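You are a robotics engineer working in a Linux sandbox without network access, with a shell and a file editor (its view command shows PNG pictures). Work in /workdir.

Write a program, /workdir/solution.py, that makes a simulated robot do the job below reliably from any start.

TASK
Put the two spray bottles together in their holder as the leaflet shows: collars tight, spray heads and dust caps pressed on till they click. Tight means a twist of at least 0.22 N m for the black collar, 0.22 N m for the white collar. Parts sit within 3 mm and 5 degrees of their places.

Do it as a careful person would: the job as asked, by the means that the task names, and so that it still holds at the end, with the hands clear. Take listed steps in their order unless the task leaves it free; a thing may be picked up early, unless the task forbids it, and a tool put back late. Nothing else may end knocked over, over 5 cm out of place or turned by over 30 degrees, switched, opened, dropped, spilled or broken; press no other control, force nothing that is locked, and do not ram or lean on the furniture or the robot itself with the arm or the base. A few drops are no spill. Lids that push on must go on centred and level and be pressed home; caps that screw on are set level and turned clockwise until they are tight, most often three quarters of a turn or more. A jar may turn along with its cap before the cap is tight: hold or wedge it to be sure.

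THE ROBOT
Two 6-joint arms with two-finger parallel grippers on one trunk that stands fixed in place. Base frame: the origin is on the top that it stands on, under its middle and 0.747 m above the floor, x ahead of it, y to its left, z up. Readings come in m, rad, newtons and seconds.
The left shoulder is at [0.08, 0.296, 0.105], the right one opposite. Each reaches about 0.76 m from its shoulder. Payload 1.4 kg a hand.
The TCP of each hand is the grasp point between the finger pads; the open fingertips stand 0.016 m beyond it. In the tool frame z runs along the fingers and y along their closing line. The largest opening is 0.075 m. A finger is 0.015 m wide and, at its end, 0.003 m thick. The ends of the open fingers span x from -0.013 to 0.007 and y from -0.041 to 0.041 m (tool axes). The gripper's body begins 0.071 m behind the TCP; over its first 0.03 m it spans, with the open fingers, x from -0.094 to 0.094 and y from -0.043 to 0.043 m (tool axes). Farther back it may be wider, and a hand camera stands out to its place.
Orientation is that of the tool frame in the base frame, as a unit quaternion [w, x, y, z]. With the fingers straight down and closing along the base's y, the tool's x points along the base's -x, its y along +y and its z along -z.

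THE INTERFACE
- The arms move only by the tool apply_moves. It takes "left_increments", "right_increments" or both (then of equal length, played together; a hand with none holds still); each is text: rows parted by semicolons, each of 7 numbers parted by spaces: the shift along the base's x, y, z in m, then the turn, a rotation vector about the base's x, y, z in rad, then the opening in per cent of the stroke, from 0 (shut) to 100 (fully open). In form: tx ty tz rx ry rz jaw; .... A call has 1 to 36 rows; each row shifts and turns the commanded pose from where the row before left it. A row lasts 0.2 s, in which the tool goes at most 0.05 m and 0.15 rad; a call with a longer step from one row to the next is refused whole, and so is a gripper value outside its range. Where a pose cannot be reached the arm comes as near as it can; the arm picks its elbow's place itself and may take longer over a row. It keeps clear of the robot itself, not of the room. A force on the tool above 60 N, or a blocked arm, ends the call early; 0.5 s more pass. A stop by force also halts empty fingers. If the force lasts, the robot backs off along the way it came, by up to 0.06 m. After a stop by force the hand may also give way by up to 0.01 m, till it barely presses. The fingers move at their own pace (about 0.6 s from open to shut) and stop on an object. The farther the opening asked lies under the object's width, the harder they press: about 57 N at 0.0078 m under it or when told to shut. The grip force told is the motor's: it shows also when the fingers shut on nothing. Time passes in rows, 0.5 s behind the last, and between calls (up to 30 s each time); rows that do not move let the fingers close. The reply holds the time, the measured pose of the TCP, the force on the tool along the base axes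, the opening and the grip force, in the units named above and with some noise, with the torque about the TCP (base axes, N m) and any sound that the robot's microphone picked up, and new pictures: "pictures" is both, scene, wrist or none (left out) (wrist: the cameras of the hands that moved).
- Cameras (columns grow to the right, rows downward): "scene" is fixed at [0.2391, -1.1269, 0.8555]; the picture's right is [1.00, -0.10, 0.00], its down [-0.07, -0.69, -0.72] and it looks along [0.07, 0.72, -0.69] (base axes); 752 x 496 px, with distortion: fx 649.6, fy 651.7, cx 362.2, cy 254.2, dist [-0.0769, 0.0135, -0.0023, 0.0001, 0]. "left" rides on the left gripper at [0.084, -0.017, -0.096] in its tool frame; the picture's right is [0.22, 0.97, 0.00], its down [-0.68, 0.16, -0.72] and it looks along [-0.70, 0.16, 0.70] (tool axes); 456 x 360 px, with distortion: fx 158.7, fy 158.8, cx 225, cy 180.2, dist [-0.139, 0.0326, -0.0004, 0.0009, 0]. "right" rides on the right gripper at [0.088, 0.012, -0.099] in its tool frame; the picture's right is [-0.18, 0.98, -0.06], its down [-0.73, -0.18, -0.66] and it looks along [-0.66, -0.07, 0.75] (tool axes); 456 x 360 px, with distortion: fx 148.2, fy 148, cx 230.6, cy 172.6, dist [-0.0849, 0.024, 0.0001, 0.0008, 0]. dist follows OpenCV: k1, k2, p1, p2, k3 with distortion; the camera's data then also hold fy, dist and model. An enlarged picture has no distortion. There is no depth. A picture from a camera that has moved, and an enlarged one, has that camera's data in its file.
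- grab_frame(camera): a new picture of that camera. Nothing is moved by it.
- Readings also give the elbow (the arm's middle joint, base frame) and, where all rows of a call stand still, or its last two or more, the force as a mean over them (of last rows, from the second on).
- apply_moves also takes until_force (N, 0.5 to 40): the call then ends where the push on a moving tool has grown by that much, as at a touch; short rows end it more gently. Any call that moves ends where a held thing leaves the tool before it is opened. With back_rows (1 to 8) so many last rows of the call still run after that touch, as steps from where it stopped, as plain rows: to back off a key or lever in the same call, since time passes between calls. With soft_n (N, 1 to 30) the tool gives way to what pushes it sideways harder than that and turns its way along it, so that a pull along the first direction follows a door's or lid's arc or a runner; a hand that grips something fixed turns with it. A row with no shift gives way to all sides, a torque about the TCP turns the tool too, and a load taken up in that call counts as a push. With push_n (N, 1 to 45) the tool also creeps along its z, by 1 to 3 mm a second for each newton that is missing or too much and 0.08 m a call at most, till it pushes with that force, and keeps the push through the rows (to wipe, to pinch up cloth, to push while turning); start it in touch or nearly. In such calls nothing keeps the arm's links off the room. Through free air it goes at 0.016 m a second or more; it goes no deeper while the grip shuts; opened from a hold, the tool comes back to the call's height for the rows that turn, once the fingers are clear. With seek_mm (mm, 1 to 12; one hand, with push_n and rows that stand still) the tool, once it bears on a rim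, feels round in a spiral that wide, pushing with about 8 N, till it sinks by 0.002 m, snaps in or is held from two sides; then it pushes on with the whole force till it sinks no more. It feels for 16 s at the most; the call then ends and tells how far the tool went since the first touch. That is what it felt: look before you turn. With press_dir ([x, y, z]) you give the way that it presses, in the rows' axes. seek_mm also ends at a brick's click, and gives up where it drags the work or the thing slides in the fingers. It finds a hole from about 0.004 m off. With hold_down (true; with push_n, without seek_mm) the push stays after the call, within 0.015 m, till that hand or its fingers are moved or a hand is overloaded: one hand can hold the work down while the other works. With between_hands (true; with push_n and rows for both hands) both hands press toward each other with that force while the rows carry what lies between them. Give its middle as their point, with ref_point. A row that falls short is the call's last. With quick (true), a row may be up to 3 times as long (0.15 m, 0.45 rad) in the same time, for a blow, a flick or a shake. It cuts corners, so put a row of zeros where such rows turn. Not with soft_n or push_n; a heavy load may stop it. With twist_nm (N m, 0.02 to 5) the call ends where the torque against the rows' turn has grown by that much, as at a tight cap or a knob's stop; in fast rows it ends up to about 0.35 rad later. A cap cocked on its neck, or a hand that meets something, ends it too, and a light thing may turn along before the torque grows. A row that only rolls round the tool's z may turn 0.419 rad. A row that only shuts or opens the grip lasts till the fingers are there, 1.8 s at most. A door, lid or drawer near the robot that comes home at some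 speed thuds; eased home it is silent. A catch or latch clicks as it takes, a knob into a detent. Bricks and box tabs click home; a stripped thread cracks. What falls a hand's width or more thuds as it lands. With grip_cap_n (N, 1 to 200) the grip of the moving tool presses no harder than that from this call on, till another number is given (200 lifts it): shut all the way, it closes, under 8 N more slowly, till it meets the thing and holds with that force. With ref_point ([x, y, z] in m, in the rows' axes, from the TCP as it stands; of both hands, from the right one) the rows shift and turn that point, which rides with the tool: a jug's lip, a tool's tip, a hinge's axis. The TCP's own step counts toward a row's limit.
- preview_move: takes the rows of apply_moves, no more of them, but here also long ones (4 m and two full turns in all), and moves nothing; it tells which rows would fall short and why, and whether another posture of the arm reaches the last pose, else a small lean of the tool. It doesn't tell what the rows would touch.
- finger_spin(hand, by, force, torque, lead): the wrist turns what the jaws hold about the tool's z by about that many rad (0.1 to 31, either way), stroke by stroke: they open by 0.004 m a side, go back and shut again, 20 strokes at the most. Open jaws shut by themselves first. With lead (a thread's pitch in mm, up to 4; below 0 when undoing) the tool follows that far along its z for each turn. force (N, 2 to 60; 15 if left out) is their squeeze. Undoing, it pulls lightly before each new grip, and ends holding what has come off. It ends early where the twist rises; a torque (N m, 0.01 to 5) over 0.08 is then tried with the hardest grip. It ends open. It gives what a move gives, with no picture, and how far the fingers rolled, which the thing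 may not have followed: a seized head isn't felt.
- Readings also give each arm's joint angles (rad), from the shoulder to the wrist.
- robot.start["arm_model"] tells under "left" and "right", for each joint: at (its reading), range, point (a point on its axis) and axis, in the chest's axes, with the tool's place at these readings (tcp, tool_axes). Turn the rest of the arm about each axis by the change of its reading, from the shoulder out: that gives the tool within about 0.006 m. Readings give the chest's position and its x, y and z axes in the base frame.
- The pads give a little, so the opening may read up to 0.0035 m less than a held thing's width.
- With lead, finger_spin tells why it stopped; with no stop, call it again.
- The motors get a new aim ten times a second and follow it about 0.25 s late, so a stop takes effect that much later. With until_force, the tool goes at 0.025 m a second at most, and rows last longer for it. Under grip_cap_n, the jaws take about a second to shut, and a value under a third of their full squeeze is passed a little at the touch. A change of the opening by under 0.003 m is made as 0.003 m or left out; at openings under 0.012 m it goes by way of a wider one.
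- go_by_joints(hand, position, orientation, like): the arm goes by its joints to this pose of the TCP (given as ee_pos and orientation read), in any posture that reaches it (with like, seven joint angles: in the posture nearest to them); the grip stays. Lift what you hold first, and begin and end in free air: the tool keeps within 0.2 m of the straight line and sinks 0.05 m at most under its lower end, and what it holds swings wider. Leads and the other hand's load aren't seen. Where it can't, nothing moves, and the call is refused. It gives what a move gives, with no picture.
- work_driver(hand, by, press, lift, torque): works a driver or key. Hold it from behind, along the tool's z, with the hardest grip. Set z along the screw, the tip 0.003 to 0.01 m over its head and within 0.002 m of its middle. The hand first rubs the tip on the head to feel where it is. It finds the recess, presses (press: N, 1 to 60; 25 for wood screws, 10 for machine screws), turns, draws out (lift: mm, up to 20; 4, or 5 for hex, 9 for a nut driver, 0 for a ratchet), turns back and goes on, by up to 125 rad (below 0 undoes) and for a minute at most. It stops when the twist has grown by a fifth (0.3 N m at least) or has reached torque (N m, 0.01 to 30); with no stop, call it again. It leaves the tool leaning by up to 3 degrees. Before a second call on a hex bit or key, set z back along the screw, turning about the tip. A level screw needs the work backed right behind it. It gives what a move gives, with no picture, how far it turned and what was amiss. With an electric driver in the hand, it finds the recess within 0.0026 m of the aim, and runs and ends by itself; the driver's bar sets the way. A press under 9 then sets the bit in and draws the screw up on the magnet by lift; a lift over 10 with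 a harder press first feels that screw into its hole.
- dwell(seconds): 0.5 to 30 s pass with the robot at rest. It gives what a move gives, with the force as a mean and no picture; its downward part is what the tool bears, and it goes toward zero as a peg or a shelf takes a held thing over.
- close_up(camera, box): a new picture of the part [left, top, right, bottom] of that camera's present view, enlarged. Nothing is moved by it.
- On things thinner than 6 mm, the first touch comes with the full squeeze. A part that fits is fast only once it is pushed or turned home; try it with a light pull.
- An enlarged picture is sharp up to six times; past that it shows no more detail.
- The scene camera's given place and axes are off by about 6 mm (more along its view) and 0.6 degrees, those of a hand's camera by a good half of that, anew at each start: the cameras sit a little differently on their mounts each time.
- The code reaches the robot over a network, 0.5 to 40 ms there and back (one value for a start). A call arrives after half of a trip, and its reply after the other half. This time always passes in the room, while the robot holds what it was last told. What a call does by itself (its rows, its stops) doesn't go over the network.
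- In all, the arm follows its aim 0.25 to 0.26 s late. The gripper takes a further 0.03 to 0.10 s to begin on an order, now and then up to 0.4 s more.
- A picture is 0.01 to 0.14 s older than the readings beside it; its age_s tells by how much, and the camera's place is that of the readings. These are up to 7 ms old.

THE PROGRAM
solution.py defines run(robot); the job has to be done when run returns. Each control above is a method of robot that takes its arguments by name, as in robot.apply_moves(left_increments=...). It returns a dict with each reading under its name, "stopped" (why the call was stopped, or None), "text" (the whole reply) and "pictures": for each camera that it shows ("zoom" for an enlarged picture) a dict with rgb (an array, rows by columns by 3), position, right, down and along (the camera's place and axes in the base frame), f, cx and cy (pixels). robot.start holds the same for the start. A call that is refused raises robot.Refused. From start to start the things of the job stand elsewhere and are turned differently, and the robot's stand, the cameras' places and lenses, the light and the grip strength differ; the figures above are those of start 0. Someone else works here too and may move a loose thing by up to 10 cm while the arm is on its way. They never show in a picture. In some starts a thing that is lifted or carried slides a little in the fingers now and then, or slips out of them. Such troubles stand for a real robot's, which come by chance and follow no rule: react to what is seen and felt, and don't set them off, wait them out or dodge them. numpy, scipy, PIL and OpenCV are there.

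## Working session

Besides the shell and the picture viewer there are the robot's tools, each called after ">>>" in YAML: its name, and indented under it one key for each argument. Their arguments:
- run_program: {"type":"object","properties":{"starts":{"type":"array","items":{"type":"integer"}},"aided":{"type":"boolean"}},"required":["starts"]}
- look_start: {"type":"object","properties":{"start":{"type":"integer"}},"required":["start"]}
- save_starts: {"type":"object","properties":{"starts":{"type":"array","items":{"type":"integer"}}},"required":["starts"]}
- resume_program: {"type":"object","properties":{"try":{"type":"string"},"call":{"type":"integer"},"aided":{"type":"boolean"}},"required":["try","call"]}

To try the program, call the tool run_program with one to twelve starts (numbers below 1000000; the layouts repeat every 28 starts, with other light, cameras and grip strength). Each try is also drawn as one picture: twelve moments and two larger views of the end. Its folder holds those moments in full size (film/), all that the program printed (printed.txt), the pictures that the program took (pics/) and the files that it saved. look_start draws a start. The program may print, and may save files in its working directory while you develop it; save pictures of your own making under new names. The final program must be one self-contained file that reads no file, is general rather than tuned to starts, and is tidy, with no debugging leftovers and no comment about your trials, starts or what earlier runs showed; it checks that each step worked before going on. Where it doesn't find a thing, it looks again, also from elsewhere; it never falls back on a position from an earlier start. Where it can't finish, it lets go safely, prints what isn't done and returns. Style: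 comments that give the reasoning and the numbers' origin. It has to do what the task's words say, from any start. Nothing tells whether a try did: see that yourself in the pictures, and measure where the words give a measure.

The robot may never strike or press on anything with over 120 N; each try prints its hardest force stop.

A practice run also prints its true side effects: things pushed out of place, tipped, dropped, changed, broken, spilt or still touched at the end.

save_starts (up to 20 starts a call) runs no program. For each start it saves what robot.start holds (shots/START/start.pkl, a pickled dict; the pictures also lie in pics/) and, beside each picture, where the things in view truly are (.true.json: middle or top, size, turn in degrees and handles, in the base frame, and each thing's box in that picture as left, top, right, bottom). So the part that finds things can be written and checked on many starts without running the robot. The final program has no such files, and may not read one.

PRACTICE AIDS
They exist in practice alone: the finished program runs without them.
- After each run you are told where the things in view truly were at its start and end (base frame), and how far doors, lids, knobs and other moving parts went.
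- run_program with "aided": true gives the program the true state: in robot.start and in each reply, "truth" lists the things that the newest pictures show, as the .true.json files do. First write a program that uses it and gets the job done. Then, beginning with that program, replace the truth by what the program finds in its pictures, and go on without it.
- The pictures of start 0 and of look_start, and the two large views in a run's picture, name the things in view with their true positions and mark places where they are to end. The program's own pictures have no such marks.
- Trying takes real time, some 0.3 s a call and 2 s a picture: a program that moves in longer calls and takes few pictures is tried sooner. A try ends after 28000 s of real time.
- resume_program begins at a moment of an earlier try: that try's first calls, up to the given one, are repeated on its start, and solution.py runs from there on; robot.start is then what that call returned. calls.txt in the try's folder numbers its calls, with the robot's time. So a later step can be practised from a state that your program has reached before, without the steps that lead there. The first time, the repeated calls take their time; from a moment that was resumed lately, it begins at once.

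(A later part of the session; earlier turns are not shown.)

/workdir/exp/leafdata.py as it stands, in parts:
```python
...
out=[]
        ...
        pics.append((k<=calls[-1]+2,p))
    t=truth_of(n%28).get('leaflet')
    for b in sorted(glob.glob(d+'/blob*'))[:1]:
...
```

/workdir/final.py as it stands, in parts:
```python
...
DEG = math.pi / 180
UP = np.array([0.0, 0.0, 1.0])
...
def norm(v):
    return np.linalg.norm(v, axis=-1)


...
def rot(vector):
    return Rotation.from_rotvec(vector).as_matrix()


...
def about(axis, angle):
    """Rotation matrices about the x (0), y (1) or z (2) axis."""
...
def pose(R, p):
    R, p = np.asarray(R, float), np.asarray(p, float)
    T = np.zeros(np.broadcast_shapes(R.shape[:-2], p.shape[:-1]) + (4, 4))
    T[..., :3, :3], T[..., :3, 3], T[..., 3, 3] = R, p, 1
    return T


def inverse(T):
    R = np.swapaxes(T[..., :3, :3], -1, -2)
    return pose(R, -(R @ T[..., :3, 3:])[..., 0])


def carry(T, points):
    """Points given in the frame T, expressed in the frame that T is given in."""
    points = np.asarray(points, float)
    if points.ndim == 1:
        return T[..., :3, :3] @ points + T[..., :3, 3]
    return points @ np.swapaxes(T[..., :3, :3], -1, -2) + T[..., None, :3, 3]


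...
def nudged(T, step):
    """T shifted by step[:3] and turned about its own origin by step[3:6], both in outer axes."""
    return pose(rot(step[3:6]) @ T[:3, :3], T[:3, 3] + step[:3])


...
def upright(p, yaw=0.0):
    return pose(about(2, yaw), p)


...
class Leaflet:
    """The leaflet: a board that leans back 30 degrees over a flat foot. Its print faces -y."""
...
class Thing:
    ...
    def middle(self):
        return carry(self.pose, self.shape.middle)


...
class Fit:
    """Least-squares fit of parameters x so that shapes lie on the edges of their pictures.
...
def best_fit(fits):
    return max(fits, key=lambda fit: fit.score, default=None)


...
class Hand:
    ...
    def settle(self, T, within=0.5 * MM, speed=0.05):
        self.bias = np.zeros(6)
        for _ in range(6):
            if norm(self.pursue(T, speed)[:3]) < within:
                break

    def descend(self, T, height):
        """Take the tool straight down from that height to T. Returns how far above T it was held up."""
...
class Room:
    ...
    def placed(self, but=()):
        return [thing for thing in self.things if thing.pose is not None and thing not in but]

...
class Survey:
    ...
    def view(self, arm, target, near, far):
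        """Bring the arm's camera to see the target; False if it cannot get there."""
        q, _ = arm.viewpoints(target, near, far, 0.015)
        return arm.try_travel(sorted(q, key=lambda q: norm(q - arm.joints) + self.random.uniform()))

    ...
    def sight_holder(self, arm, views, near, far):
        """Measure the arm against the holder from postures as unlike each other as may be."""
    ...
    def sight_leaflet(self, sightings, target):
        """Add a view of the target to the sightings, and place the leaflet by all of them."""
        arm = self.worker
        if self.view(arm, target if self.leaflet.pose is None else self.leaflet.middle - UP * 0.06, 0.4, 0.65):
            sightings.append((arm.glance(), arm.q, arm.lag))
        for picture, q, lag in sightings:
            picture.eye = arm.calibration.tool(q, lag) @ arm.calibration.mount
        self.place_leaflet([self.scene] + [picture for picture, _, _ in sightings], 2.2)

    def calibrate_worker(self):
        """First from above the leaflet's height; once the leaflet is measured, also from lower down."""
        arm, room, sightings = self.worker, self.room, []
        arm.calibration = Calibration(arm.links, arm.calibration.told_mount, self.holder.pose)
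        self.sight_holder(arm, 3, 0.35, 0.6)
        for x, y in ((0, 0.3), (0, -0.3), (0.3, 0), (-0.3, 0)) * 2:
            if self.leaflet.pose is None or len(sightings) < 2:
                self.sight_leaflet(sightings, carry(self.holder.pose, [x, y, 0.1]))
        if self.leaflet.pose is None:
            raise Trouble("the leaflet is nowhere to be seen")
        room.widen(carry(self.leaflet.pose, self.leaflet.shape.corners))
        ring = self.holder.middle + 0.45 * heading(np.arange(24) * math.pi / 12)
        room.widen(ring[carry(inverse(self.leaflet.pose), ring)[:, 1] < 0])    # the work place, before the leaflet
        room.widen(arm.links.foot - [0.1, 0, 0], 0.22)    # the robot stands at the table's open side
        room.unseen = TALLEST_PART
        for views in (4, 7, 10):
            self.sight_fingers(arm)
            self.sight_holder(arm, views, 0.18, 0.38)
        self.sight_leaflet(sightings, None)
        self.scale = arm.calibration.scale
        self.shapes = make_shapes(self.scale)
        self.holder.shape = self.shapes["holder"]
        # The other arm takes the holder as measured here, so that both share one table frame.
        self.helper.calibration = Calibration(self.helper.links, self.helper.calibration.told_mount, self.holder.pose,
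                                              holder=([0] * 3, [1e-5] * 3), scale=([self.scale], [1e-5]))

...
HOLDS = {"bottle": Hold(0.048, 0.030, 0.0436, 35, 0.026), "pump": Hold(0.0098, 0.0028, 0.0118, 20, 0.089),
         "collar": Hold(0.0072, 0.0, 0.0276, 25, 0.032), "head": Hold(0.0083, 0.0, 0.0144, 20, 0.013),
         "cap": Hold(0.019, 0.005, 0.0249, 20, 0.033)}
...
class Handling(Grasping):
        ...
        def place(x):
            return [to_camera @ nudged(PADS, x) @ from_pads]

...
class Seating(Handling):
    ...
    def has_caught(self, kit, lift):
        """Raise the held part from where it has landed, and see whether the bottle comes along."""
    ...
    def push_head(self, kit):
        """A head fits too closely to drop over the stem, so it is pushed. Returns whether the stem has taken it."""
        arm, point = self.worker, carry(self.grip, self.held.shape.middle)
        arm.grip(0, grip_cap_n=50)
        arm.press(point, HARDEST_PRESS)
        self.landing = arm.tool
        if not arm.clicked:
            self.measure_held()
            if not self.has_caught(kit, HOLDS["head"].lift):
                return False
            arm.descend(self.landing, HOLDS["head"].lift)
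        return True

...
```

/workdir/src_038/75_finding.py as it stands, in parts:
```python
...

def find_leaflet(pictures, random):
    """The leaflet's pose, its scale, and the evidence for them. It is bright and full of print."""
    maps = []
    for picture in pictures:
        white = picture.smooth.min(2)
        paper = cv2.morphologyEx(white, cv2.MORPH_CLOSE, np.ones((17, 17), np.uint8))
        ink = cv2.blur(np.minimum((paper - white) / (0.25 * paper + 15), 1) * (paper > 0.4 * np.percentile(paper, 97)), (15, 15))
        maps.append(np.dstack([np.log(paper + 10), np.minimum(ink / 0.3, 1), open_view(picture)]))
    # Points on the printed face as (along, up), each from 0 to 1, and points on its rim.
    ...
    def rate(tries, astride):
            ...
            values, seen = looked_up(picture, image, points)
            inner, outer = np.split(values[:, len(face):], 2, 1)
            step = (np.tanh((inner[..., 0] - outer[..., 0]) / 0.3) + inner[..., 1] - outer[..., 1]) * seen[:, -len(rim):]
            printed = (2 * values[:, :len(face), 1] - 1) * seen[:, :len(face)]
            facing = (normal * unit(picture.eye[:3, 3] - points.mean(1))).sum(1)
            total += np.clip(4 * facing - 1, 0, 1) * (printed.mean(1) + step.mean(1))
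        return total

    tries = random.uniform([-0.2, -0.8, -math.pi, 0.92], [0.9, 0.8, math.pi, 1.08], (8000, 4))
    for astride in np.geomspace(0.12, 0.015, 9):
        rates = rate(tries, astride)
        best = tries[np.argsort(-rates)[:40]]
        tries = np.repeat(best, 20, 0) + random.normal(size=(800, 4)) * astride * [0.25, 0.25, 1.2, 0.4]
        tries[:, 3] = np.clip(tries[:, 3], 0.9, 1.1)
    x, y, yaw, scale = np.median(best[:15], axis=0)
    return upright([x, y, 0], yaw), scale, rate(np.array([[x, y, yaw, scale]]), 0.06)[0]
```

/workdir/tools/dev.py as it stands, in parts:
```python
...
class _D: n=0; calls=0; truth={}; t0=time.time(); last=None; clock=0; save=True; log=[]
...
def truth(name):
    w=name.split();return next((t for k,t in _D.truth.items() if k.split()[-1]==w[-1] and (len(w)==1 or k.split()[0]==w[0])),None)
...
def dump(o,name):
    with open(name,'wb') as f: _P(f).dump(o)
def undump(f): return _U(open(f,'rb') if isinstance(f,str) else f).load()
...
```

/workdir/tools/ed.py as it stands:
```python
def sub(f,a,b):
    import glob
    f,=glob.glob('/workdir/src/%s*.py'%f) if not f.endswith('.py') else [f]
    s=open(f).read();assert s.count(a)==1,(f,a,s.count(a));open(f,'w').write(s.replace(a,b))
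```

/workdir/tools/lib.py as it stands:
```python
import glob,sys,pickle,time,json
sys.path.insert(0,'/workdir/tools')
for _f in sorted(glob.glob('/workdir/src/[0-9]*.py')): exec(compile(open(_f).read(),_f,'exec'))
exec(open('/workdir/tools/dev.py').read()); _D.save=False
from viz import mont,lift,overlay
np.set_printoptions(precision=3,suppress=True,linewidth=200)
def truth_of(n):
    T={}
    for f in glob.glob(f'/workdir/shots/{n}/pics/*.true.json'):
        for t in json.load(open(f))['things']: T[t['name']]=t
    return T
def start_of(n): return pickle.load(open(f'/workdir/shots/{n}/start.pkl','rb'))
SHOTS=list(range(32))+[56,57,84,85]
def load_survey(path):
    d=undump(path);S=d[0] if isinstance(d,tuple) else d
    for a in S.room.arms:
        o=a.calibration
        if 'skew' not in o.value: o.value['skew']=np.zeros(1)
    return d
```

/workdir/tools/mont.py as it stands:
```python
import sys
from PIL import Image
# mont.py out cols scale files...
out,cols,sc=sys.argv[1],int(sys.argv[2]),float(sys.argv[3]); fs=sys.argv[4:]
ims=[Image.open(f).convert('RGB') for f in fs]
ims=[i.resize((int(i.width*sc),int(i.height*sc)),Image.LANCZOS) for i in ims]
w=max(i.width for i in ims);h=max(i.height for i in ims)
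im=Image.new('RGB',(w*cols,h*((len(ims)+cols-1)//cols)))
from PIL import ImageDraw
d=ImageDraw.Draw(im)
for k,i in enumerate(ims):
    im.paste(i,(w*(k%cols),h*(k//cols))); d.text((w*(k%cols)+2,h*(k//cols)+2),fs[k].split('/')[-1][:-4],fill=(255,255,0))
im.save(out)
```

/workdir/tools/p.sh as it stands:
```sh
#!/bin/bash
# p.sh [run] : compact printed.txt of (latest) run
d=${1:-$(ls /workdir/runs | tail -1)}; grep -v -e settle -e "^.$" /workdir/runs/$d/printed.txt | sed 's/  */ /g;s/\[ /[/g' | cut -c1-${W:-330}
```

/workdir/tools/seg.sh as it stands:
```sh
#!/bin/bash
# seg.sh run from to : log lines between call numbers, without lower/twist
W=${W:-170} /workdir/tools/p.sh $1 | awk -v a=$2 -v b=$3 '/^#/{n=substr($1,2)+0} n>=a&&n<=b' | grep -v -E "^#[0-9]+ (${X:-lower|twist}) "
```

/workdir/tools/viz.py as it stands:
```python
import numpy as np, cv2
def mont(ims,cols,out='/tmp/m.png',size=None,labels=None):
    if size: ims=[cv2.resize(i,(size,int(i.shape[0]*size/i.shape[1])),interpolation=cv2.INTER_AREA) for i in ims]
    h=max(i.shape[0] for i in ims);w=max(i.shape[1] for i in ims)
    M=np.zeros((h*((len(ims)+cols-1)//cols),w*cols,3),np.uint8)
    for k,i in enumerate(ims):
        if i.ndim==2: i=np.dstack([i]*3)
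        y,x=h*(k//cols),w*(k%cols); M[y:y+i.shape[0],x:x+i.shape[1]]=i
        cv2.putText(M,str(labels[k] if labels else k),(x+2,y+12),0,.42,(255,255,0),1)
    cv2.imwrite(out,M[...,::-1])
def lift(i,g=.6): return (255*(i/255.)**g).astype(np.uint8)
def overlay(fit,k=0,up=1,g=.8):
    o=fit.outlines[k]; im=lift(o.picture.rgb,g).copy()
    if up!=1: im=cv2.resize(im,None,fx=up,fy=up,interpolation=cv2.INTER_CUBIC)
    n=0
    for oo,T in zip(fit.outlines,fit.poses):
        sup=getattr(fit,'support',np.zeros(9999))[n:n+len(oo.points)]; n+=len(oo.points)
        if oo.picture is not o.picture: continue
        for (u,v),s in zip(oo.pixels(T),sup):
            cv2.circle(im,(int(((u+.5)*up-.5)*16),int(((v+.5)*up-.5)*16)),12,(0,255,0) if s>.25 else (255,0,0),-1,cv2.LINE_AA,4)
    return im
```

View /tmp/m.png

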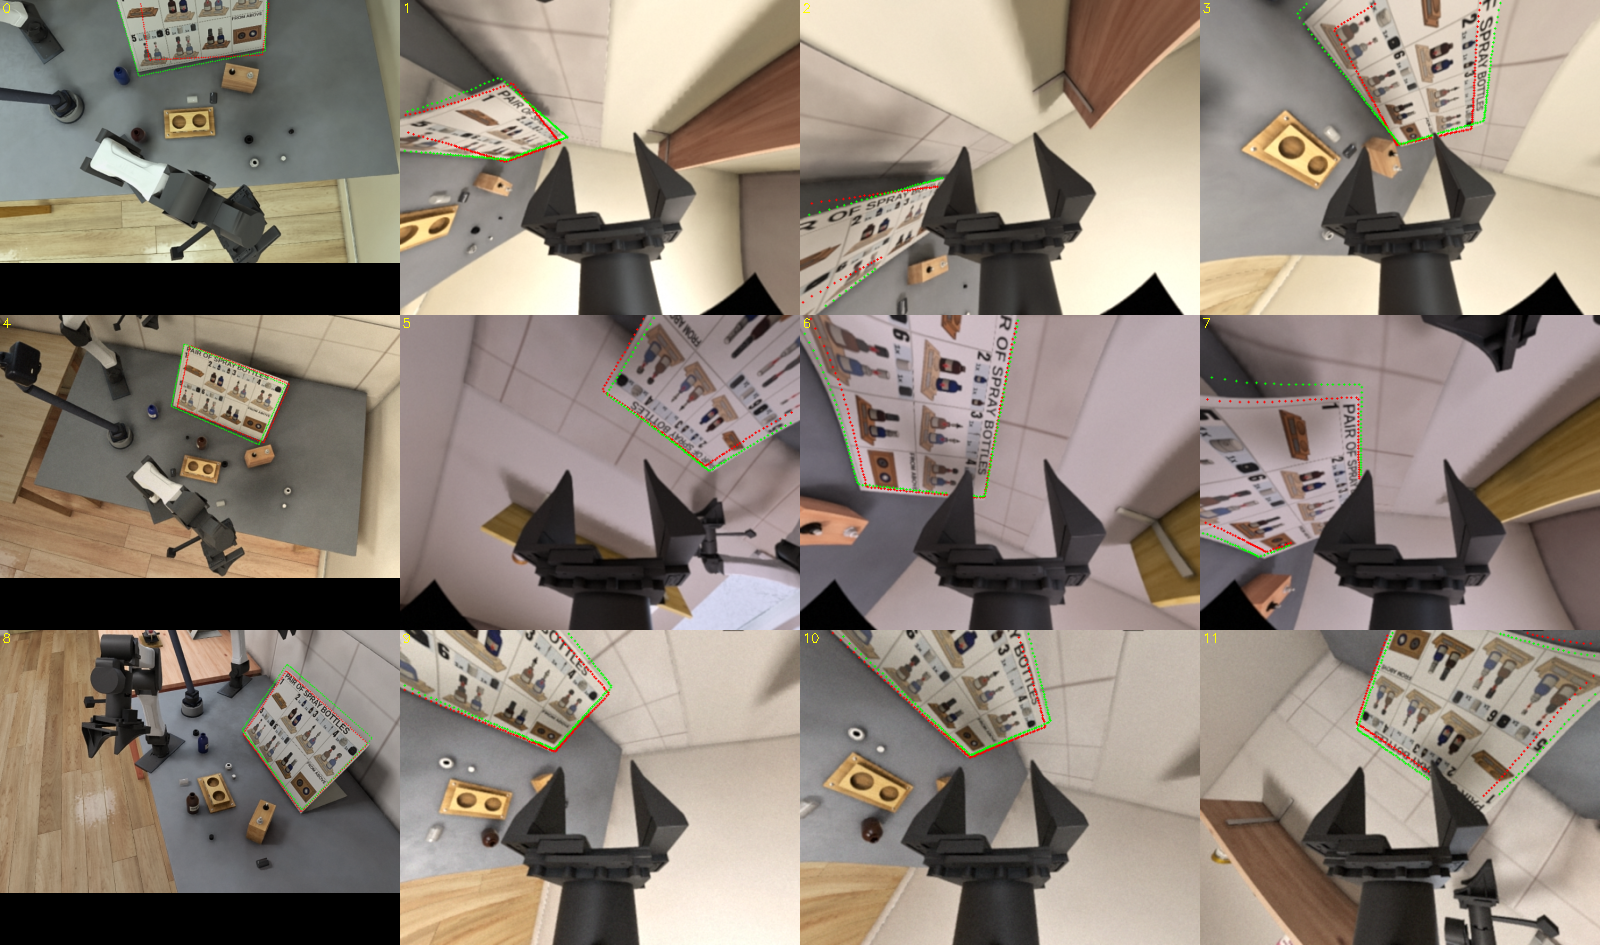

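```bash
cd /workdir && python - <<'E'
s=open('exp/leafdata.py').read()
a=s.index("    t=truth_of(n%28)")
s=s[:a]+'''    TT=truth_of(n%28)
    for b in sorted(glob.glob(d+'/blob*'))[:1]:
        x=undump(b)[-1]
        if isinstance(x,dict): TT.update(x)
    t=TT.get('leaflet'); _D.truth=TT
    if not t: continue
    A,B=np.array([(th.middle[:2],truth(th.name)['centre'][:2]) for th in job.room.placed() if th.kind in('bottle','collar','head','cap','rack') and truth(th.name)]).transpose(1,0,2)
    x=least_squares(lambda x:(B@about(2,x[2])[:2,:2].T+x[:2]-A).ravel(),[0,0,0],loss='cauchy',f_scale=.003).x
    sc=t['size'][2]/Leaflet.HEIGHT
    T=upright([*x[:2],0],x[2])@upright(np.array(t['centre'])*[1,1,0],t['yaw']*DEG)@upright(-Leaflet(sc).middle*[1,1,0])
    out.append((d[5:],job.scene,pics,(T,sc),(job.leaflet.pose,job.leaflet.shape.corners[:,2].max()/Leaflet.HEIGHT)))
dump(out,'data/leaf.pkl')
'''
open('exp/leafdata.py','w').write(s)
E
python exp/leafdata.py; cat > exp/leaf.py <<'E'
exec(open('/workdir/tools/lib.py').read())
D=undump('data/leaf.pkl')
def err(a,b): return norm(carry(a[0],Leaflet(a[1]).corners)-carry(b[0],Leaflet(b[1]).corners))[[0,2,3,5]].max()*1e3
def refine(pictures,place,scale):
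    def poses(x):
        T=upright(place[:3,3]+[*x[:2],0],x[2])@pose(place[:3,:3]*(1+x[3]),[0,0,0])
        return [pose(rot(turn),[0,0,0])@inverse(p.eye)@T for p,turn in zip(pictures,x[4:].reshape(-1,3))]
    fits=[Fit([(p,Leaflet(1),[]) for p in pictures],poses,[.04,.04,.15,.06]+[.008]*3*len(pictures),[0,0,0,scale-1+g]+[0]*3*len(pictures),(14,10,7,4,2.5)) for g in (.02,)]
    f=best_fit(fits);x=f.x
    return upright(place[:3,3]+[*x[:2],0],x[2])@pose(place[:3,:3],[0,0,0]),1+x[3],f.score
if __name__=='__main__':
  for n,scene,pics,true,old in D:
    P=[scene]+[p for a,p in pics if a]
    r=refine(P,*old); rt=refine(P,*true)
    print(n,'old %.0f refined %.0f (%.2f) from truth %.0f (%.2f)'%(err(true,old),err(true,r),r[2],err(true,rt),rt[2]),(inverse(true[0])@rt[0])[:2,3]*1e3,'%.3f'%(rt[1]-true[1]))
E
python exp/leaf.py
```

```text
033_start16 old 29 refined 5 (0.70) from truth 5 (0.70) [ 3.322 -1.157] -0.007
033_start8 old 6 refined 2 (0.83) from truth 2 (0.83) [-0.26   1.111] -0.006
034_start141 old 20 refined 8 (0.70) from truth 8 (0.70) [-5.436 -1.576] -0.006
034_start142 old 4 refined 4 (0.73) from truth 4 (0.73) [-1.398 -1.431] -0.000
034_start143 old 11 refined 11 (0.76) from truth 11 (0.76) [-10.182  -0.209] -0.002
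034_start145 old 28 refined 18 (0.74) from truth 11 (0.78) [0.496 5.26 ] -0.004
034_start150 old 4 refined 18 (0.70) from truth 18 (0.70) [ 0.872 -8.118] -0.018
034_start154 old 28 refined 31 (0.75) from truth 31 (0.75) [ -0.007 -22.626] -0.010
034_start159 old 6 refined 7 (0.69) from truth 7 (0.69) [-3.78  -3.844] -0.007
034_start164 old 7 refined 10 (0.73) from truth 10 (0.73) [ 2.59  -6.147] -0.011
034_start166 old 14 refined 13 (0.78) from truth 13 (0.78) [10.423  2.895] -0.011
035_start140 old 17 refined 6 (0.73) from truth 6 (0.73) [2.533 0.01 ] -0.008
035_start141 old 10 refined 6 (0.71) from truth 5 (0.70) [-2.434 -0.742] -0.008
035_start143 old 12 refined 5 (0.79) from truth 5 (0.79) [-2.593 -2.738] 0.004
035_start145 old 31 refined 11 (0.74) from truth 10 (0.80) [-0.53   3.888] -0.004
035_start154 old 6 refined 5 (0.77) from truth 5 (0.77) [1.134 0.731] -0.010
035_start164 old 10 refined 13 (0.80) from truth 13 (0.80) [-3.309 -7.518] -0.017
035_start166 old 10 refined 4 (0.74) from truth 4 (0.74) [ 1.439 -0.505] -0.005
037_start172 old 6 refined 12 (0.63) from truth 12 (0.63) [ 9.613 -6.576] 0.008
037_start174 old 13 refined 6 (0.70) from truth 5 (0.70) [ 2.734 -0.821] -0.007
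037_start175 old 6 refined 3 (0.75) from truth 3 (0.75) [1.276 0.269] -0.002
037_start177 old 35 refined 21 (0.64) from truth 21 (0.64) [15.629  6.326] -0.023
037_start179 old 8 refined 6 (0.77) from truth 6 (0.77) [-2.728 -0.152] -0.011
037_start180 old 29 refined 5 (0.78) from truth 5 (0.78) [1.923 1.124] -0.009
037_start181 old 7 refined 7 (0.77) from truth 7 (0.77) [ 3.613 -0.595] -0.011
037_start185 old 19 refined 25 (0.70) from truth 25 (0.70) [12.595 -9.204] -0.005
038_start202 old 19 refined 8 (0.88) from truth 8 (0.88) [ 7.572 -1.303] -0.003
038_start208 old 5 refined 6 (0.76) from truth 6 (0.76) [ 1.84  -2.637] -0.009
038_start214 old 72 refined 7 (0.77) from truth 5 (0.80) [-1.166 -3.558] 0.003
038_start217 old 27 refined 5 (0.81) from truth 5 (0.81) [-3.211  2.036] -0.009
038_start218 old 21 refined 14 (0.63) from truth 4 (0.57) [-1.845  1.98 ] -0.006
038_start219 old 17 refined 4 (0.78) from truth 4 (0.78) [1.381 0.353] -0.009
038_start221 old 10 refined 5 (0.61) from truth 5 (0.61) [-2.448  2.16 ] -0.011
038_start223 old 9 refined 7 (0.86) from truth 7 (0.87) [2.645 2.963] -0.000
```

```bash
cd /workdir && grep -c "def fit_leaflet" src/75_finding.py; python - <<'E'
exec(open('/workdir/tools/ed.py').read())
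sub('75','''    x, y, yaw, scale = np.median(best[:15], axis=0)
    return upright([x, y, 0], yaw), scale, rate(np.array([[x, y, yaw, scale]]), 0.06)[0]
''','''        leaders.append(np.median(best[:15], axis=0))
    x, y, yaw, scale = fit_leaflet(pictures, leaders[2::3])
    return upright([x, y, 0], yaw), scale, rate(np.array([[x, y, yaw, scale], leaders[-1]]), 0.06).mean()
''')
sub('75','''    tries = random.uniform([-0.2, -0.8, -math.pi, 0.92], [0.9, 0.8, math.pi, 1.08], (8000, 4))
''','''    tries, leaders = random.uniform([-0.2, -0.8, -math.pi, 0.92], [0.9, 0.8, math.pi, 1.08], (8000, 4)), []
''')
sub('75','''def find_leaflet(''','''def fit_leaflet(pictures, guesses):
    """The leaflet's x, y, turn and scale by its rim; the print alone makes it seem smaller. Each camera may be a little askew."""
    def place(x):
        across, along, yaw, scale = guesses[-1] + x[:4]
        T = pose(about(2, yaw) * scale, [across, along, 0])
        return [pose(rot(turn), [0, 0, 0]) @ inverse(picture.eye) @ T for picture, turn in zip(pictures, x[4:].reshape(-1, 3))]

    views, turns = [(picture, Leaflet(1), []) for picture in pictures], np.zeros(3 * len(pictures))
    fit = best_fit(Fit(views, place, [0.04, 0.04, 0.15, 0.06, *turns + 0.01], [*guess - guesses[-1] + [0, 0, 0, more], *turns],
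                       (14, 10, 7, 4, 2.5)) for guess in guesses for more in (0.02, 0.07))
    return guesses[-1] + fit.x[:4]


def find_leaflet(''')
E
sed -n '/^def best_fit/,/^$/p' src/40_fitting.py
cat > exp/leaf.py <<'E'
exec(open('/workdir/tools/lib.py').read())
D=undump('data/leaf.pkl')
def err(a,b): return norm(carry(a[0],Leaflet(a[1]).corners)-carry(b[0],Leaflet(b[1]).corners))[[0,2,3,5]].max()*1e3
R=np.random.default_rng(1)
for n,scene,pics,true,old in D:
    P=[scene]+[p for a,p in pics if a]; t=time.time()
    r=find_leaflet(P,R); t=time.time()-t; s=find_leaflet([scene],R)
    for p in P[1:]: p.eye=nudged(p.eye,R.normal(size=6)*([.004]*3+[.012]*3))
    e=find_leaflet(P[:3],R)
    print(n[:3],n[9:],'old %.0f new %.0f (%.1f) scene %.0f (%.1f) early %.0f (%.1f) %.1fs'%(err(true,old),err(true,r),r[2],err(true,s),s[2],err(true,e),e[2],t))
E
python exp/leaf.py
```

```text
0
def best_fit(fits):
    return max(fits, key=lambda fit: fit.score, default=None)

033 16 old 29 new 6 (3.7) scene 22 (1.3) early 16 (3.0) 2.1s
033 8 old 6 new 3 (4.5) scene 33 (2.0) early 5 (4.5) 2.0s
034 141 old 20 new 9 (3.2) scene 36 (1.6) early 8 (3.3) 1.5s
034 142 old 4 new 5 (2.8) scene 29 (1.6) early 4 (2.7) 1.4s
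034 143 old 11 new 12 (3.4) scene 28 (1.5) early 12 (2.0) 1.8s
034 145 old 28 new 15 (2.6) scene 19 (2.0) early 26 (2.5) 1.2s
034 150 old 4 new 20 (4.1) scene 33 (2.0) early 21 (4.1) 1.7s
034 154 old 28 new 31 (4.8) scene 57 (1.9) early 37 (4.8) 1.6s
034 159 old 6 new 8 (5.1) scene 38 (2.1) early 15 (4.0) 2.4s
034 164 old 7 new 11 (3.8) scene 19 (1.6) early 14 (3.8) 1.5s
034 166 old 14 new 13 (4.3) scene 39 (2.1) early 15 (4.3) 1.3s
035 140 old 17 new 9 (5.2) scene 35 (2.2) early 13 (5.0) 1.2s
035 141 old 10 new 7 (3.6) scene 35 (1.6) early 12 (3.6) 1.1s
035 143 old 12 new 5 (2.8) scene 27 (1.5) early 6 (2.8) 1.8s
035 145 old 31 new 24 (3.1) scene 19 (2.0) early 16 (3.0) 1.4s
035 154 old 6 new 7 (4.6) scene 40 (1.9) early 10 (4.6) 1.3s
035 164 old 10 new 14 (3.6) scene 20 (1.6) early 7 (3.8) 1.7s
035 166 old 10 new 16 (3.9) scene 40 (2.1) early 10 (3.9) 1.0s
037 172 old 6 new 8 (4.2) scene 40 (1.6) early 14 (4.1) 1.3s
037 174 old 13 new 6 (2.7) scene 33 (1.6) early 23 (1.6) 2.4s
037 175 old 6 new 4 (5.6) scene 35 (2.1) early 9 (5.5) 1.5s
037 177 old 35 new 23 (3.8) scene 49 (1.8) early 12 (3.8) 1.7s
037 179 old 8 new 6 (3.6) scene 36 (1.6) early 8 (3.8) 1.9s
037 180 old 29 new 6 (2.7) scene 30 (1.8) early 5 (2.7) 1.9s
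037 181 old 7 new 8 (3.9) scene 28 (1.7) early 6 (3.9) 1.7s
037 185 old 19 new 24 (3.8) scene 38 (1.6) early 20 (3.6) 1.1s
038 202 old 19 new 9 (3.4) scene 36 (1.6) early 15 (3.2) 1.7s
038 208 old 5 new 7 (6.3) scene 15 (2.2) early 5 (5.1) 2.1s
038 214 old 72 new 5 (2.4) scene 18 (1.0) early 13 (2.4) 1.3s
038 217 old 27 new 6 (4.1) scene 23 (1.4) early 9 (4.0) 1.5s
038 218 old 21 new 16 (3.3) scene 58 (2.0) early 8 (3.0) 1.4s
038 219 old 17 new 4 (4.6) scene 22 (1.7) early 10 (4.5) 1.9s
038 221 old 10 new 6 (2.6) scene 42 (2.0) early 36 (1.9) 1.9s
038 223 old 9 new 8 (2.6) scene 18 (1.4) early 12 (2.8) 1.5s
```

```bash
cd /workdir && python - <<'E'
exec(open('/workdir/tools/ed.py').read())
sub('75',"leaders[-1]]), 0.06).mean()","leaders[-1]]), 0.06).max()")
sub('80','''        """Add a view of the target to the sightings, and place the leaflet by all of them."""
        arm = self.worker
        if self.view(arm, target if self.leaflet.pose is None else self.leaflet.middle - UP * 0.06, 0.4, 0.65):
''','''        """Add a view to the sightings, and place the leaflet by all of them. Once it is found, its ends are viewed in turn."""
        arm = self.worker
        if self.leaflet.pose is not None:
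            target = carry(self.leaflet.pose, [0.13 * (-1) ** len(sightings), 0.06, 0.1])
        if self.view(arm, target, 0.35, 0.7):
''')
sub('80','''            self.sight_holder(arm, views, 0.18, 0.38)
        self.sight_leaflet(sightings, None)
''','''            self.sight_holder(arm, views, 0.18, 0.38)
            self.sight_leaflet(sightings, None)
''')
E
python tools/sum.py 038_start214 | tail -c 400; X="lower|twist" tools/seg.sh 038_start218 641 800 | grep -v "stops so far" | cut -c1-190 | head -70
```

```text
-4.]> <MOVED leaflet 621 622 [ 2. -2.]> <MOVED leaflet 654 655 [ 2. -2.]> <MOVED leaflet 675 676 [3. 0.]>[T0.36] B1_677 <MOVED leaflet 678 679 [158. -63.]>. H0_702(r25).!sn27 H1_744(r15).!sn21 K0_792(r-65) <MOVED pump rack 796 797 [-2. 8.]> <MOVED pump rack 801 802 [ 4. -1.]>.!sn39 K1_863 <MOVED leaflet 863 864 [21. 28.]>(r-70).!sn36 <Both spray bottles are together.> <real 1402 cpu 129 MB 341> 

#641 see blue bottle [f116 s0.47 sh0.84 su0.6] [0.09 -0.72 1.18 -0.55] [355.61 -341.61 9. ]
CHECKPOINT head0_641 641 real 953
#643 see black head [f117 s0.63 sh1.00 su0.8] [-0.05 -0.42 1.68 -0.13] [f118 s0.53 sh1.00 su0.4] [-0.15 -0.35 0.83 0.03] [591.28 -531.45 0.86]
#643 lead 0.165
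#643 plan black head right goal 1 tilt 30 w 0.014 costs [0.32 1.32 0.41 0. ] play 0.012
#645 see black head [f119 s0.52 sh1.00 su0.8] [-0.53 1.77 0.81 0.32] [590.75 -529.68 1.66]
#652 see black head [f120 s0.56 sh1.00 su0.1] [0.47 -0.38 0.07 0.5 ] [591.22 -530.07 1.73]
#660 held black head [f121 s0.67 sh0.61 su2.2] [0.89 -0.14 0.98 1.26 1.5 -0.7 ] w 13.200
#663 held black head [f122 s0.77 sh0.62 su0.5] [-0.17 -0.02 0.25 0.17 -0.36 -0.11] w 13.200
#664 see amber bottle [f123 s0.46 sh0.82 su0.4] [0.91 -0.61 0.36 -0.35] [306.18 -302.87 8.17]
#665 pinpoint [f124 s0.52 sh1.00 su1.3] [-1.19 0.48 -0.39]
#674 held black head [f125 s0.70 sh0.61 su0.1] [-0.03 0.02 0.05 -0.3 0.49 0.17] w 13.200
#674 LEFT black head 7.425 [0.63 0.84 7.43] [0. 0. 0.] False
#676 press 6.000 [-1.08 0.65 -1.47 2.43 10.36 0.87] [-0.8 -0.4 4.8]
#677 press 9.000 [-1.5 1. -2.58 3.75 16.68 4.1 ] [0.9 0.3 6.2]
#678 press 12.000 [-2.48 0.67 -2.88 2.82 19.09 -0.1 ] [1.3 0.4 9. ]
#679 press 15.000 [-3.87 1.04 -3.9 4.15 24.76 5.3 ] [1.8 1.7 14.1]
#680 press 18.000 [-4.8 0.5 -6.13 2.05 33.52 1.1 ] [2. -0.3 14.7]
#681 press 21.000 [-5.31 0.81 -7.35 3.31 39.31 3.88] [1.5 0.2 16.3]
#682 press 24.000 [-6.1 0.42 -8.7 2.27 45.58 -1.06] [0.3 0.9 17.4]
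#683 press 27.000 [-8.72 0.7 -10.91 3.5 53.82 0.26] [1.8 -0.3 20.8]
#684 press 30.000 [-9.13 1.06 -11.64 5.33 58.22 1.66] [2.6 0.5 21.3]
#685 >> apply_moves right hand out of reach, approached as far as the arm can: row 1 (row 1: the arm would meet the robot's body; short by 0.005 m and 0.017 rad)
#685 renew
#688 held black head [f126 s0.75 sh0.61 su0.2] [0.02 -0.02 -0.12 0.87 -1.01 -0.49] w 13.000
#692 see amber bottle [f127 s0.42 sh0.79 su5.9] [1.45 0.88 11.72 -2.32] [f128 s0.42 sh0.94 su0.6] [-1.96 1.1 1.14 2.67] [307.63 -302. 19.89]
#692 caught True
#705 pressing 0.794 right [-0.01 -0.06 1.84 1.21 1.57 -0.01] [0.17 0. -0.98]
#707 see amber bottle [f129 s0.10 sh0.68 su0.1] [-2.67 0.89 0.1 -0.42] [303.51 -301.98 8.27]
#722 touch -4.135
#724 see black head [f130 s0.09 sh1.00 su0.1] [2.06 1.73 0.03 -0. ] [308.24 -301.14 113.55]
#726 see black head [f131 s0.06 sh1.00 su0.3] [-4.16 -5.4 0.47 -0.01] [302.02 -308.27 113.98]
#728 see black head [f132 s0.10 sh0.95 su0.2] [-5. -2.34 0.25 -0.09] [301.18 -305.21 113.76]
black head: the black head has not stayed on
#728 TROUBLE TRUE [0.544, -0.224, -0.002] z[-0.012, 0.007] yaw 115 tilt 90
#730 see amber bottle [f133 s0.06 sh0.82 su0.2] [2.73 3.43 -0.15 0.09] [306.87 -299.46 7.67]
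#732 see amber bottle [f134 s0.04 sh0.84 su0.4] [-2.38 -1.5 0.71 -0.29] [301.76 -304.4 8.52]
#734 see amber bottle [f135 s0.09 sh0.81 su0.5] [-1.69 -5.6 -0.97 0.51] [302.45 -308.49 6.85]
#735 see blue bottle [f136 s0.50 sh0.72 su0.5] [0.54 -0.74 0.93 0.96] [356.06 -341.64 8.74]
CHECKPOINT bottle0_735 735 real 1055
#739 is amber bottle [f138 s0.39 sh1.00 su0.7]
#739 found amber bottle [222.82 -392.93 22.89] [-0.88 -0.47 0. ] TRUE [0.245, -0.394, 0.012] z[-0.015, 0.038] yaw 116 tilt 91
#743 scan 0 ['black head']
#745 see amber bottle [f139 s0.42 sh0.82 su0.1] [-1.02 -0.5 0.06 12.98] [270.41 -366.59 22.95]
#747 see amber bottle [f140 s0.50 sh1.00 su1.0] [1.36 1.52 -1.99 -4.33] [271.89 -365.28 20.96]
#747 lead 0.000
#747 plan amber bottle right goal 1 tilt -45 w 0.044 costs [0.33 0.42 0.39 0. ] play 0.012
#749 see amber bottle [f141 s0.39 sh1.00 su0.9] [-1.76 -1.7 0.91 -3.96] [270.23 -367.17 21.87]
#752 see amber bottle [f142 s0.36 sh1.00 su1.1] [1.72 1.19 -1.14 9.76] [271.69 -365.51 20.73]
#760 held amber bottle [f143 s0.37 sh0.96 su1.0] [-0.13 -0.31 -0.42 3.56 -10.6 3.67] w 41.000
#763 held amber bottle [f144 s0.40 sh0.97 su0.4] [0.11 -0.04 -0.16 1.14 -0.82 1.17] w 41.000
#782 held amber bottle [f145 s0.40 sh0.88 su0.2] [-0.01 0.03 -0.09 -0.8 -1.11 -0.84] w 41.000
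#782 LEFT amber bottle 0.200 [-0.13 0.62 0.26] [0. 0. 0.] False
#786 see amber bottle [f146 s0.34 sh0.86 su0.0] [-1.18 0.09 0.02 -0.05] [302.95 -302.8 7.83]
CHECKPOINT head0_786 786 real 1144
#792 is black head [f148 s0.57 sh0.89 su1.8]
#792 found black head [531.65 -214.1 6.04] [-0.89 -0.46 0. ] TRUE [0.544, -0.224, -0.002] z[-0.012, 0.007] yaw 115 tilt 90
#792 scan 0 []
#794 see black head [f149 s0.64 sh1.00 su0.4] [0.39 0.57 0.77 -23.42] [f150 s0.49 sh1.00 su0.4] [1.22 0.97 0.82 -21.91] [538.27 -210.52 6.81]
#796 see black head [f151 s0.54 sh1.00 su0.3] [-0.66 -1.87 0.56 12. ] [f152 s0.42 sh1.00 su0.1] [0.05 -1.66 0.19 2.46] [537.58 -212.32 7.37]
#796 lead 0.271
#796 plan black head right goal 1 tilt -65 w 0.014 costs [0.24 6.98 1.17 0. ] play 0.012
#798 see black head [f153 s0.59 sh1.00 su0.1] [1.05 1.57 -0.06 -8.25] [538.65 -210.8 7.31]
```

```bash
cd /workdir && grep -c "its ends are viewed" src/80_survey.py; X="zzz" tools/seg.sh 038_start218 686 708 | grep -v "stops so far" | cut -c1-170; sed -n 684,708p runs/038_start218/calls.txt | cut -c1-200; python tools/mont.py /tmp/m.png 4 0.85 runs/038_start218/f12[4679]a*.jpg
```

```text
1
#688 held black head [f126 s0.75 sh0.61 su0.2] [0.02 -0.02 -0.12 0.87 -1.01 -0.49] w 13.000
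#692 see amber bottle [f127 s0.42 sh0.79 su5.9] [1.45 0.88 11.72 -2.32] [f128 s0.42 sh0.94 su0.6] [-1.96 1.1 1.14 2.67] [307.63 -302. 19.89]
#692 caught True
#699 lower 10.400 [-4.86 0.08 -4.53 1.52 25.1 1.64] [0.9 1.2 2.2]
#700 lower 8.320 [-2.28 0.48 -6.32 6.24 29.16 -1.41] [-0.3 -0.9 2.1]
#701 lower 6.656 [-2.19 0.05 -7.93 3.81 27.21 -1.95] [-1.4 0.5 2.3]
#702 lower 5.156 [-2.08 -0.33 -9.29 1.87 22.82 -4.58] [-1.1 -0.8 3.1]
#705 pressing 0.794 right [-0.01 -0.06 1.84 1.21 1.57 -0.01] [0.17 0. -0.98]
#707 see amber bottle [f129 s0.10 sh0.68 su0.1] [-2.67 0.89 0.1 -0.42] [303.51 -301.98 8.27]
684 814.3 s apply_moves
685 815.0 s apply_moves
686 815.8 s go_by_joints
687 816.8 s apply_moves
688 816.8 s close_up
689 818.4 s apply_moves
690 819.4 s apply_moves
691 820.3 s apply_moves
692 820.3 s close_up
693 821.5 s apply_moves
694 822.4 s apply_moves
695 823.4 s apply_moves
696 824.3 s apply_moves
697 825.2 s apply_moves
698 826.2 s apply_moves
699 827.1 s apply_moves
700 828.0 s apply_moves
701 829.0 s apply_moves
702 829.9 s apply_moves
703 830.9 s apply_moves
704 831.8 s apply_moves
705 833.2 s apply_moves
706 835.0 s apply_moves
707 835.1 s close_up
708 836.3 s apply_moves
```

View /tmp/m.png

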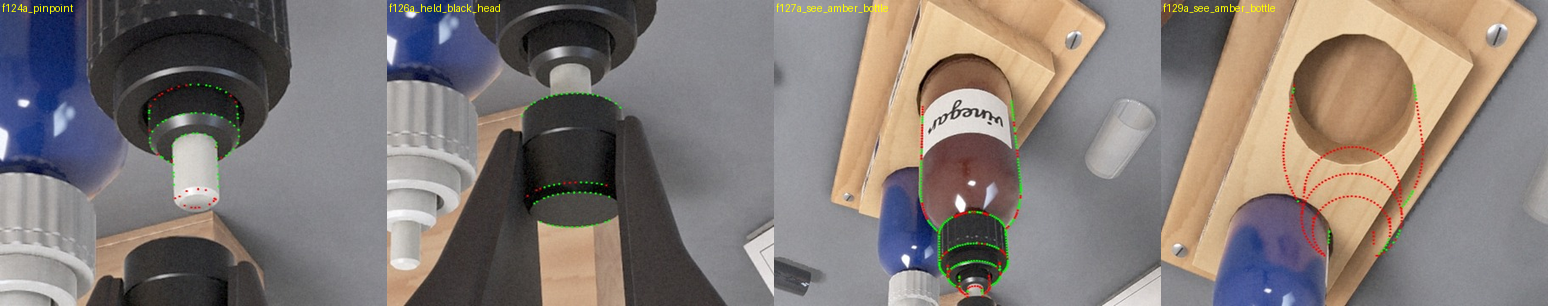

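```bash
cd /workdir && python - <<'E'
exec(open('/workdir/tools/ed.py').read())
sub('86','''            if not self.has_caught(kit, HOLDS["head"].lift):
                return False
            arm.descend(self.landing, HOLDS["head"].lift)
''','''            if not self.has_caught(kit, 0.008):    # half the socket's depth, so the bottle stays in it
                return False
            arm.settle(self.landing, 0.002)
''')
E
X="lower|twist|press" tools/seg.sh 038_start218 1037 1500 | grep -v "stops so far" | cut -c1-150 | grep -v " is \| scan \|lead" | head -100
```

```text
#1039 see clear cap [f192 s0.36 sh1.00 su0.2] [0.66 0.5 -0.32 -0.61] [f193 s0.25 sh1.00 su1.3] [-1.87 2.27 -2.62 16.83] [334.99 -216.55 12.49]
#1041 see clear cap [f194 s0.46 sh1.00 su0.0] [-0.01 0.37 -0.09 -1.65] [f195 s0.34 sh1.00 su1.0] [0.96 0.2 -1.92 -3.91] [334.98 -216.16 12.4 ]
#1041 plan clear cap right goal 1 tilt 65 w 0.025 costs [0.4 0.3 0.57 0. ] play 0.012
#1043 see clear cap [f196 s0.58 sh1.00 su0.6] [-0.37 -0.46 0.59 2.03] [334.6 -216.64 12.99]
#1047 see clear cap [f197 s0.66 sh1.00 su0.0] [0.36 -0.29 -0.04 0.38] [334.95 -216.94 12.95]
#1055 held clear cap [f198 s0.47 sh0.67 su2.1] [1.02 -0.63 0.09 1.55 -38.32 -3.51] w 23.000
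#1058 held clear cap [f199 s0.27 sh0.62 su1.0] [-1.76 0.65 1.93 5.24 -7.99 -8.39] w 23.000
#1059 see blue bottle [f200 s0.38 sh0.60 su0.7] [-1.1 1.66 0.65 1.51] [354.49 -339.94 9.41]
#1059 TROUBLE TRUE [0.372, -0.35, 0.141] z[0.124, 0.158] yaw 170 tilt 3
#1062 held clear cap [f201 s0.25 sh0.64 su0.9] [-1.7 0.68 1.88 3.38 -8.23 -4.77] w 23.000
#1066 held clear cap [f202 s0.45 sh0.66 su1.3] [0.08 1.2 -0.04 2.44 -3.54 -3.89] w 23.000
#1086 see amber bottle None
#1088 see amber bottle [f203 s0.41 sh0.56 su0.8] [0.03 -0.78 1.51 0.4 ] [304.17 -303.68 9.33]
#1089 see blue bottle [f204 s0.45 sh0.62 su0.6] [-1.01 -0.03 1.27 1.43] [354.51 -340.92 9.09]
CHECKPOINT cap1_1089 1089 real 1526
#1091 see clear cap [f205 s0.11 sh1.00 su0.2] [3.92 1.45 -0.02 48. ] [f206 s0.08 sh1.00 su0.4] [1.63 -1.42 0.85 -36.07] [348.61 -203.12 11.63]
#1099 found clear cap [350.65 -192.9 13.53] [0.37 0.93 0. ] TRUE [0.363, -0.2, 0.003] z[-0.011, 0.017] yaw 158 tilt 90
#1101 see clear cap [f209 s0.43 sh1.00 su0.2] [0.07 0.82 -0.41 -3.23] [f210 s0.32 sh1.00 su0.6] [0.42 0.93 1.18 3.31] [344.58 -207.31 13.12]
#1103 see clear cap [f211 s0.49 sh1.00 su0.1] [-0.14 0.15 -0.27 6.18] [f212 s0.44 sh1.00 su1.1] [0.88 0.6 -2.18 -1.55] [344.53 -207.2 12.85]
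#1103 plan clear cap right goal 1 tilt 75 w 0.025 costs [0.25 0.57 0.65 0. ] play 0.012
#1105 see clear cap [f213 s0.45 sh1.00 su0.0] [-1.03 0.33 -0.03 -2.76] [343.46 -206.85 12.82]
#1109 see clear cap [f214 s0.47 sh1.00 su0.3] [0.18 0.13 -0.29 -1.71] [343.61 -206.7 12.53]
#1117 held clear cap [f215 s0.47 sh0.70 su0.4] [-0.21 -0.06 -0.02 -0.46 3.75 1.75] w 22.500
#1120 held clear cap [f216 s0.70 sh0.11 su0.4] [0.01 -0.35 0. -0.03 5.55 0.1 ] w 22.500
#1121 see blue bottle None
#1121 TROUBLE TRUE [0.366, -0.349, 0.143] z[0.126, 0.159] yaw 136 tilt 1
#1125 held clear cap [f217 s0.40 sh0.71 su0.5] [-0.08 0.29 0.15 -0.49 -4.57 1.89] w 22.500
#1143 see amber bottle [f218 s0.44 sh0.49 su0.5] [0.5 -0.31 0.96 -0.32] [304.63 -303.21 8.78]
#1144 see blue bottle [f219 s0.46 sh0.69 su0.4] [-0.56 0.01 0.87 0.93] [354.96 -340.89 8.69]
CHECKPOINT cap1_1144 1144 real 1594
#1146 see clear cap [f220 s0.22 sh1.00 su0.9] [-0.57 -0.8 -1.79 71.38] [f221 s0.15 sh1.00 su0.5] [-0.44 -0.15 -0.92 55.01] [362.37 -210.38 10.32]
#1146 renew
#1169 found clear cap [378.75 -209.58 12.14] [1. 0.01 0. ] TRUE [0.391, -0.218, 0.003] z[-0.012, 0.018] yaw 90 tilt 90
#1171 see clear cap [f225 s0.31 sh1.00 su0.0] [0.68 0.15 -0.04 2.15] [f226 s0.16 sh1.00 su0.7] [0.91 1.02 1.36 -0.02] [363.01 -209.68 12.1 ]
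#1173 see clear cap [f227 s0.50 sh1.00 su0.1] [-0.24 0.17 -0.12 -3.33] [f228 s0.40 sh1.00 su0.8] [-0.08 0.36 -1.5 -2.78] [362.76 -209.45 11.98]
#1173 plan clear cap right goal 1 tilt 75 w 0.025 costs [0.28 0.57 0.65 0. ] play 0.012
#1175 see clear cap [f229 s0.47 sh1.00 su0.1] [-0.8 0.86 0.12 3.6 ] [361.96 -208.66 12.09]
#1178 see clear cap [f230 s0.55 sh1.00 su0.0] [0.42 -0.37 0.01 -0.73] [362.39 -209.01 12.11]
#1185 held clear cap [f231 s0.47 sh0.69 su1.4] [-0.45 -0.49 -0.51 1.7 3.16 -6.5 ] w 22.500
#1188 held clear cap [f232 s0.00 sh0.00 su0.0] [0. 0. 0. 0. 0. 0.] w 22.500
#1189 see blue bottle None
#1190 pinpoint None None
#1207 held clear cap [f233 s0.00 sh0.00 su0.0] [0. 0. 0. 0. 0. 0.] w 23.200
#1207 LEFT clear cap 6.641 [1.35 0.68 6.71] [0. 0. 0.] False
#1209 pinpoint None None
#1220 held clear cap [f234 s0.00 sh0.00 su0.0] [0. 0. 0. 0. 0. 0.] w 23.200
#1220 LEFT clear cap 6.808 [0.38 1.04 6.83] [-0.87 0.67 0. ] False
#1222 pinpoint None None
#1236 held clear cap [f235 s0.00 sh0.00 su0.0] [0. 0. 0. 0. 0. 0.] w 23.200
#1236 LEFT clear cap 6.326 [1.88 0.35 6.37] [0.87 -0.67 0. ] False
#1238 pinpoint None None
#1247 held clear cap [f236 s0.00 sh0.00 su0.0] [0. 0. 0. 0. 0. 0.] w 23.200
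#1247 LEFT clear cap 6.332 [3.1 -1.64 6.41] [1.74 -1.35 0. ] False
#1249 pinpoint None None
#1262 held clear cap [f237 s0.00 sh0.00 su0.0] [0. 0. 0. 0. 0. 0.] w 23.200
#1262 LEFT clear cap 6.029 [1.7 1.25 6.09] [0.67 0.87 0. ] False
#1264 pinpoint None None
#1276 held clear cap [f238 s0.00 sh0.00 su0.0] [0. 0. 0. 0. 0. 0.] w 23.200
#1276 LEFT clear cap 7.130 [0.9 -0.75 7.18] [-0.67 -0.87 0. ] False
#1278 pinpoint None None
#1289 held clear cap [f239 s0.00 sh0.00 su0.0] [0. 0. 0. 0. 0. 0.] w 23.200
#1289 LEFT clear cap 7.657 [-0.97 1.94 7.69] [-1.74 1.35 0. ] False
#1291 pinpoint None None
#1305 held clear cap [f240 s0.00 sh0.00 su0.0] [0. 0. 0. 0. 0. 0.] w 23.200
#1305 LEFT clear cap 6.170 [1.75 -0.6 6.26] [0. 0. 0.] False
#1307 pinpoint None None
#1321 held clear cap [f241 s0.00 sh0.00 su0.0] [0. 0. 0. 0. 0. 0.] w 23.200
#1321 LEFT clear cap 6.168 [4.03 -1.56 6.24] [2.61 -2.02 0. ] False
#1323 pinpoint None None
#1332 held clear cap [f242 s0.00 sh0.00 su0.0] [0. 0. 0. 0. 0. 0.] w 23.200
#1332 LEFT clear cap 7.149 [-2.05 2.72 7.19] [-2.61 2.02 0. ] False
#1334 pinpoint None None
#1346 held clear cap [f243 s0.00 sh0.00 su0.0] [0. 0. 0. 0. 0. 0.] w 23.200
#1346 LEFT clear cap 6.291 [1.84 2.41 6.4 ] [-0.54 1.81 0. ] False
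#1348 pinpoint None None
#1360 held clear cap [f244 s0.00 sh0.00 su0.0] [0. 0. 0. 0. 0. 0.] w 23.200
#1360 LEFT clear cap 6.496 [1.68 -1.72 6.56] [0.54 -1.81 0. ] False
#1362 pinpoint None None
#1372 held clear cap [f245 s0.00 sh0.00 su0.0] [0. 0. 0. 0. 0. 0.] w 23.200
#1372 LEFT clear cap 7.527 [-1.5 0.18 7.55] [-1.89 0.07 0. ] False
#1374 pinpoint None None
#1388 held clear cap [f246 s0.00 sh0.00 su0.0] [0. 0. 0. 0. 0. 0.] w 23.200
#1388 LEFT clear cap 6.039 [2.95 1.08 6.12] [1.89 -0.07 0. ] False
clear cap: the clear cap does not go in
#1389 TROUBLE TRUE [0.366, -0.349, 0.115] z[0.099, 0.132] yaw 135 tilt 0
#1393 held clear cap [f247 s0.58 sh0.71 su0.6] [0.13 0.32 -0.24 -0.13 -0.22 0.78] w 23.200
#1413 see amber bottle [f248 s0.41 sh0.53 su0.5] [-0.2 -1.11 0.94 0.05] [303.94 -304. 8.75]
#1414 see blue bottle [f249 s0.36 sh0.46 su0.7] [-1.4 -0.68 1.31 0.45] [354.12 -341.58 9.12]
CHECKPOINT cap1_1414 1414 real 1893
#1416 see clear cap [f250 s0.25 sh1.00 su1.1] [-0.86 0.73 -2.05 110.94] [f251 s0.27 sh1.00 su1.3] [-2.13 0.59 -2.47 90.33] [241.73 -123.56 9.58]
#1421 found clear cap [256.6 -122.09 12.01] [1. 0.01 0. ] TRUE [0.269, -0.13, 0.003] z[-0.012, 0.018] yaw 90 tilt 90
#1423 see clear cap [f254 s0.03 sh1.00 su0.5] [-9.79 9.41 0.08 -34.33] [f255 s0.03 sh1.00 su0.5] [-9.85 10.54 0.08 -66.12] [230.4 -112.21 12.08]
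#1432 found clear cap [165.74 -65.45 12.96] [0.66 -0.75 0. ] TRUE [0.179, -0.072, 0.003] z[-0.014, 0.02] yaw 40 tilt 90
#1434 see clear cap [f258 s0.43 sh1.00 su0.1] [-0.65 -0.31 -0.27 -2.92] [f259 s0.40 sh1.00 su0.5] [-0.83 -0.56 1.09 -1.67] [154.34 -53.35 12.69]
#1436 see clear cap [f260 s0.56 sh1.00 su0.0] [0.57 1.12 -0.05 -2.24] [f261 s0.46 sh1.00 su0.5] [0.53 1.44 -0.91 -3.25] [154.94 -52.21 12.64]
#1436 plan clear cap right goal 1 tilt 55 w 0.025 costs [0.47 0.11 0.48 0. ] play 0.012
#1438 see clear cap [f262 s0.57 sh1.00 su0.3] [0.07 -0.78 -0.33 2.88] [154.97 -53.02 12.31]
#1440 see clear cap [f263 s0.61 sh1.00 su0.5] [0.01 1.23 -0.5 1.19] [154.96 -51.8 11.81]
#1448 held clear cap [f264 s0.52 sh0.59 su1.5] [-0.66 -0.61 -0.32 0.92 22. -1.4 ] w 22.500
#1451 held clear cap [f265 s0.13 sh0.59 su0.5] [-0.01 0.41 0.09 0.26 7.03 -0.39] w 22.500
```

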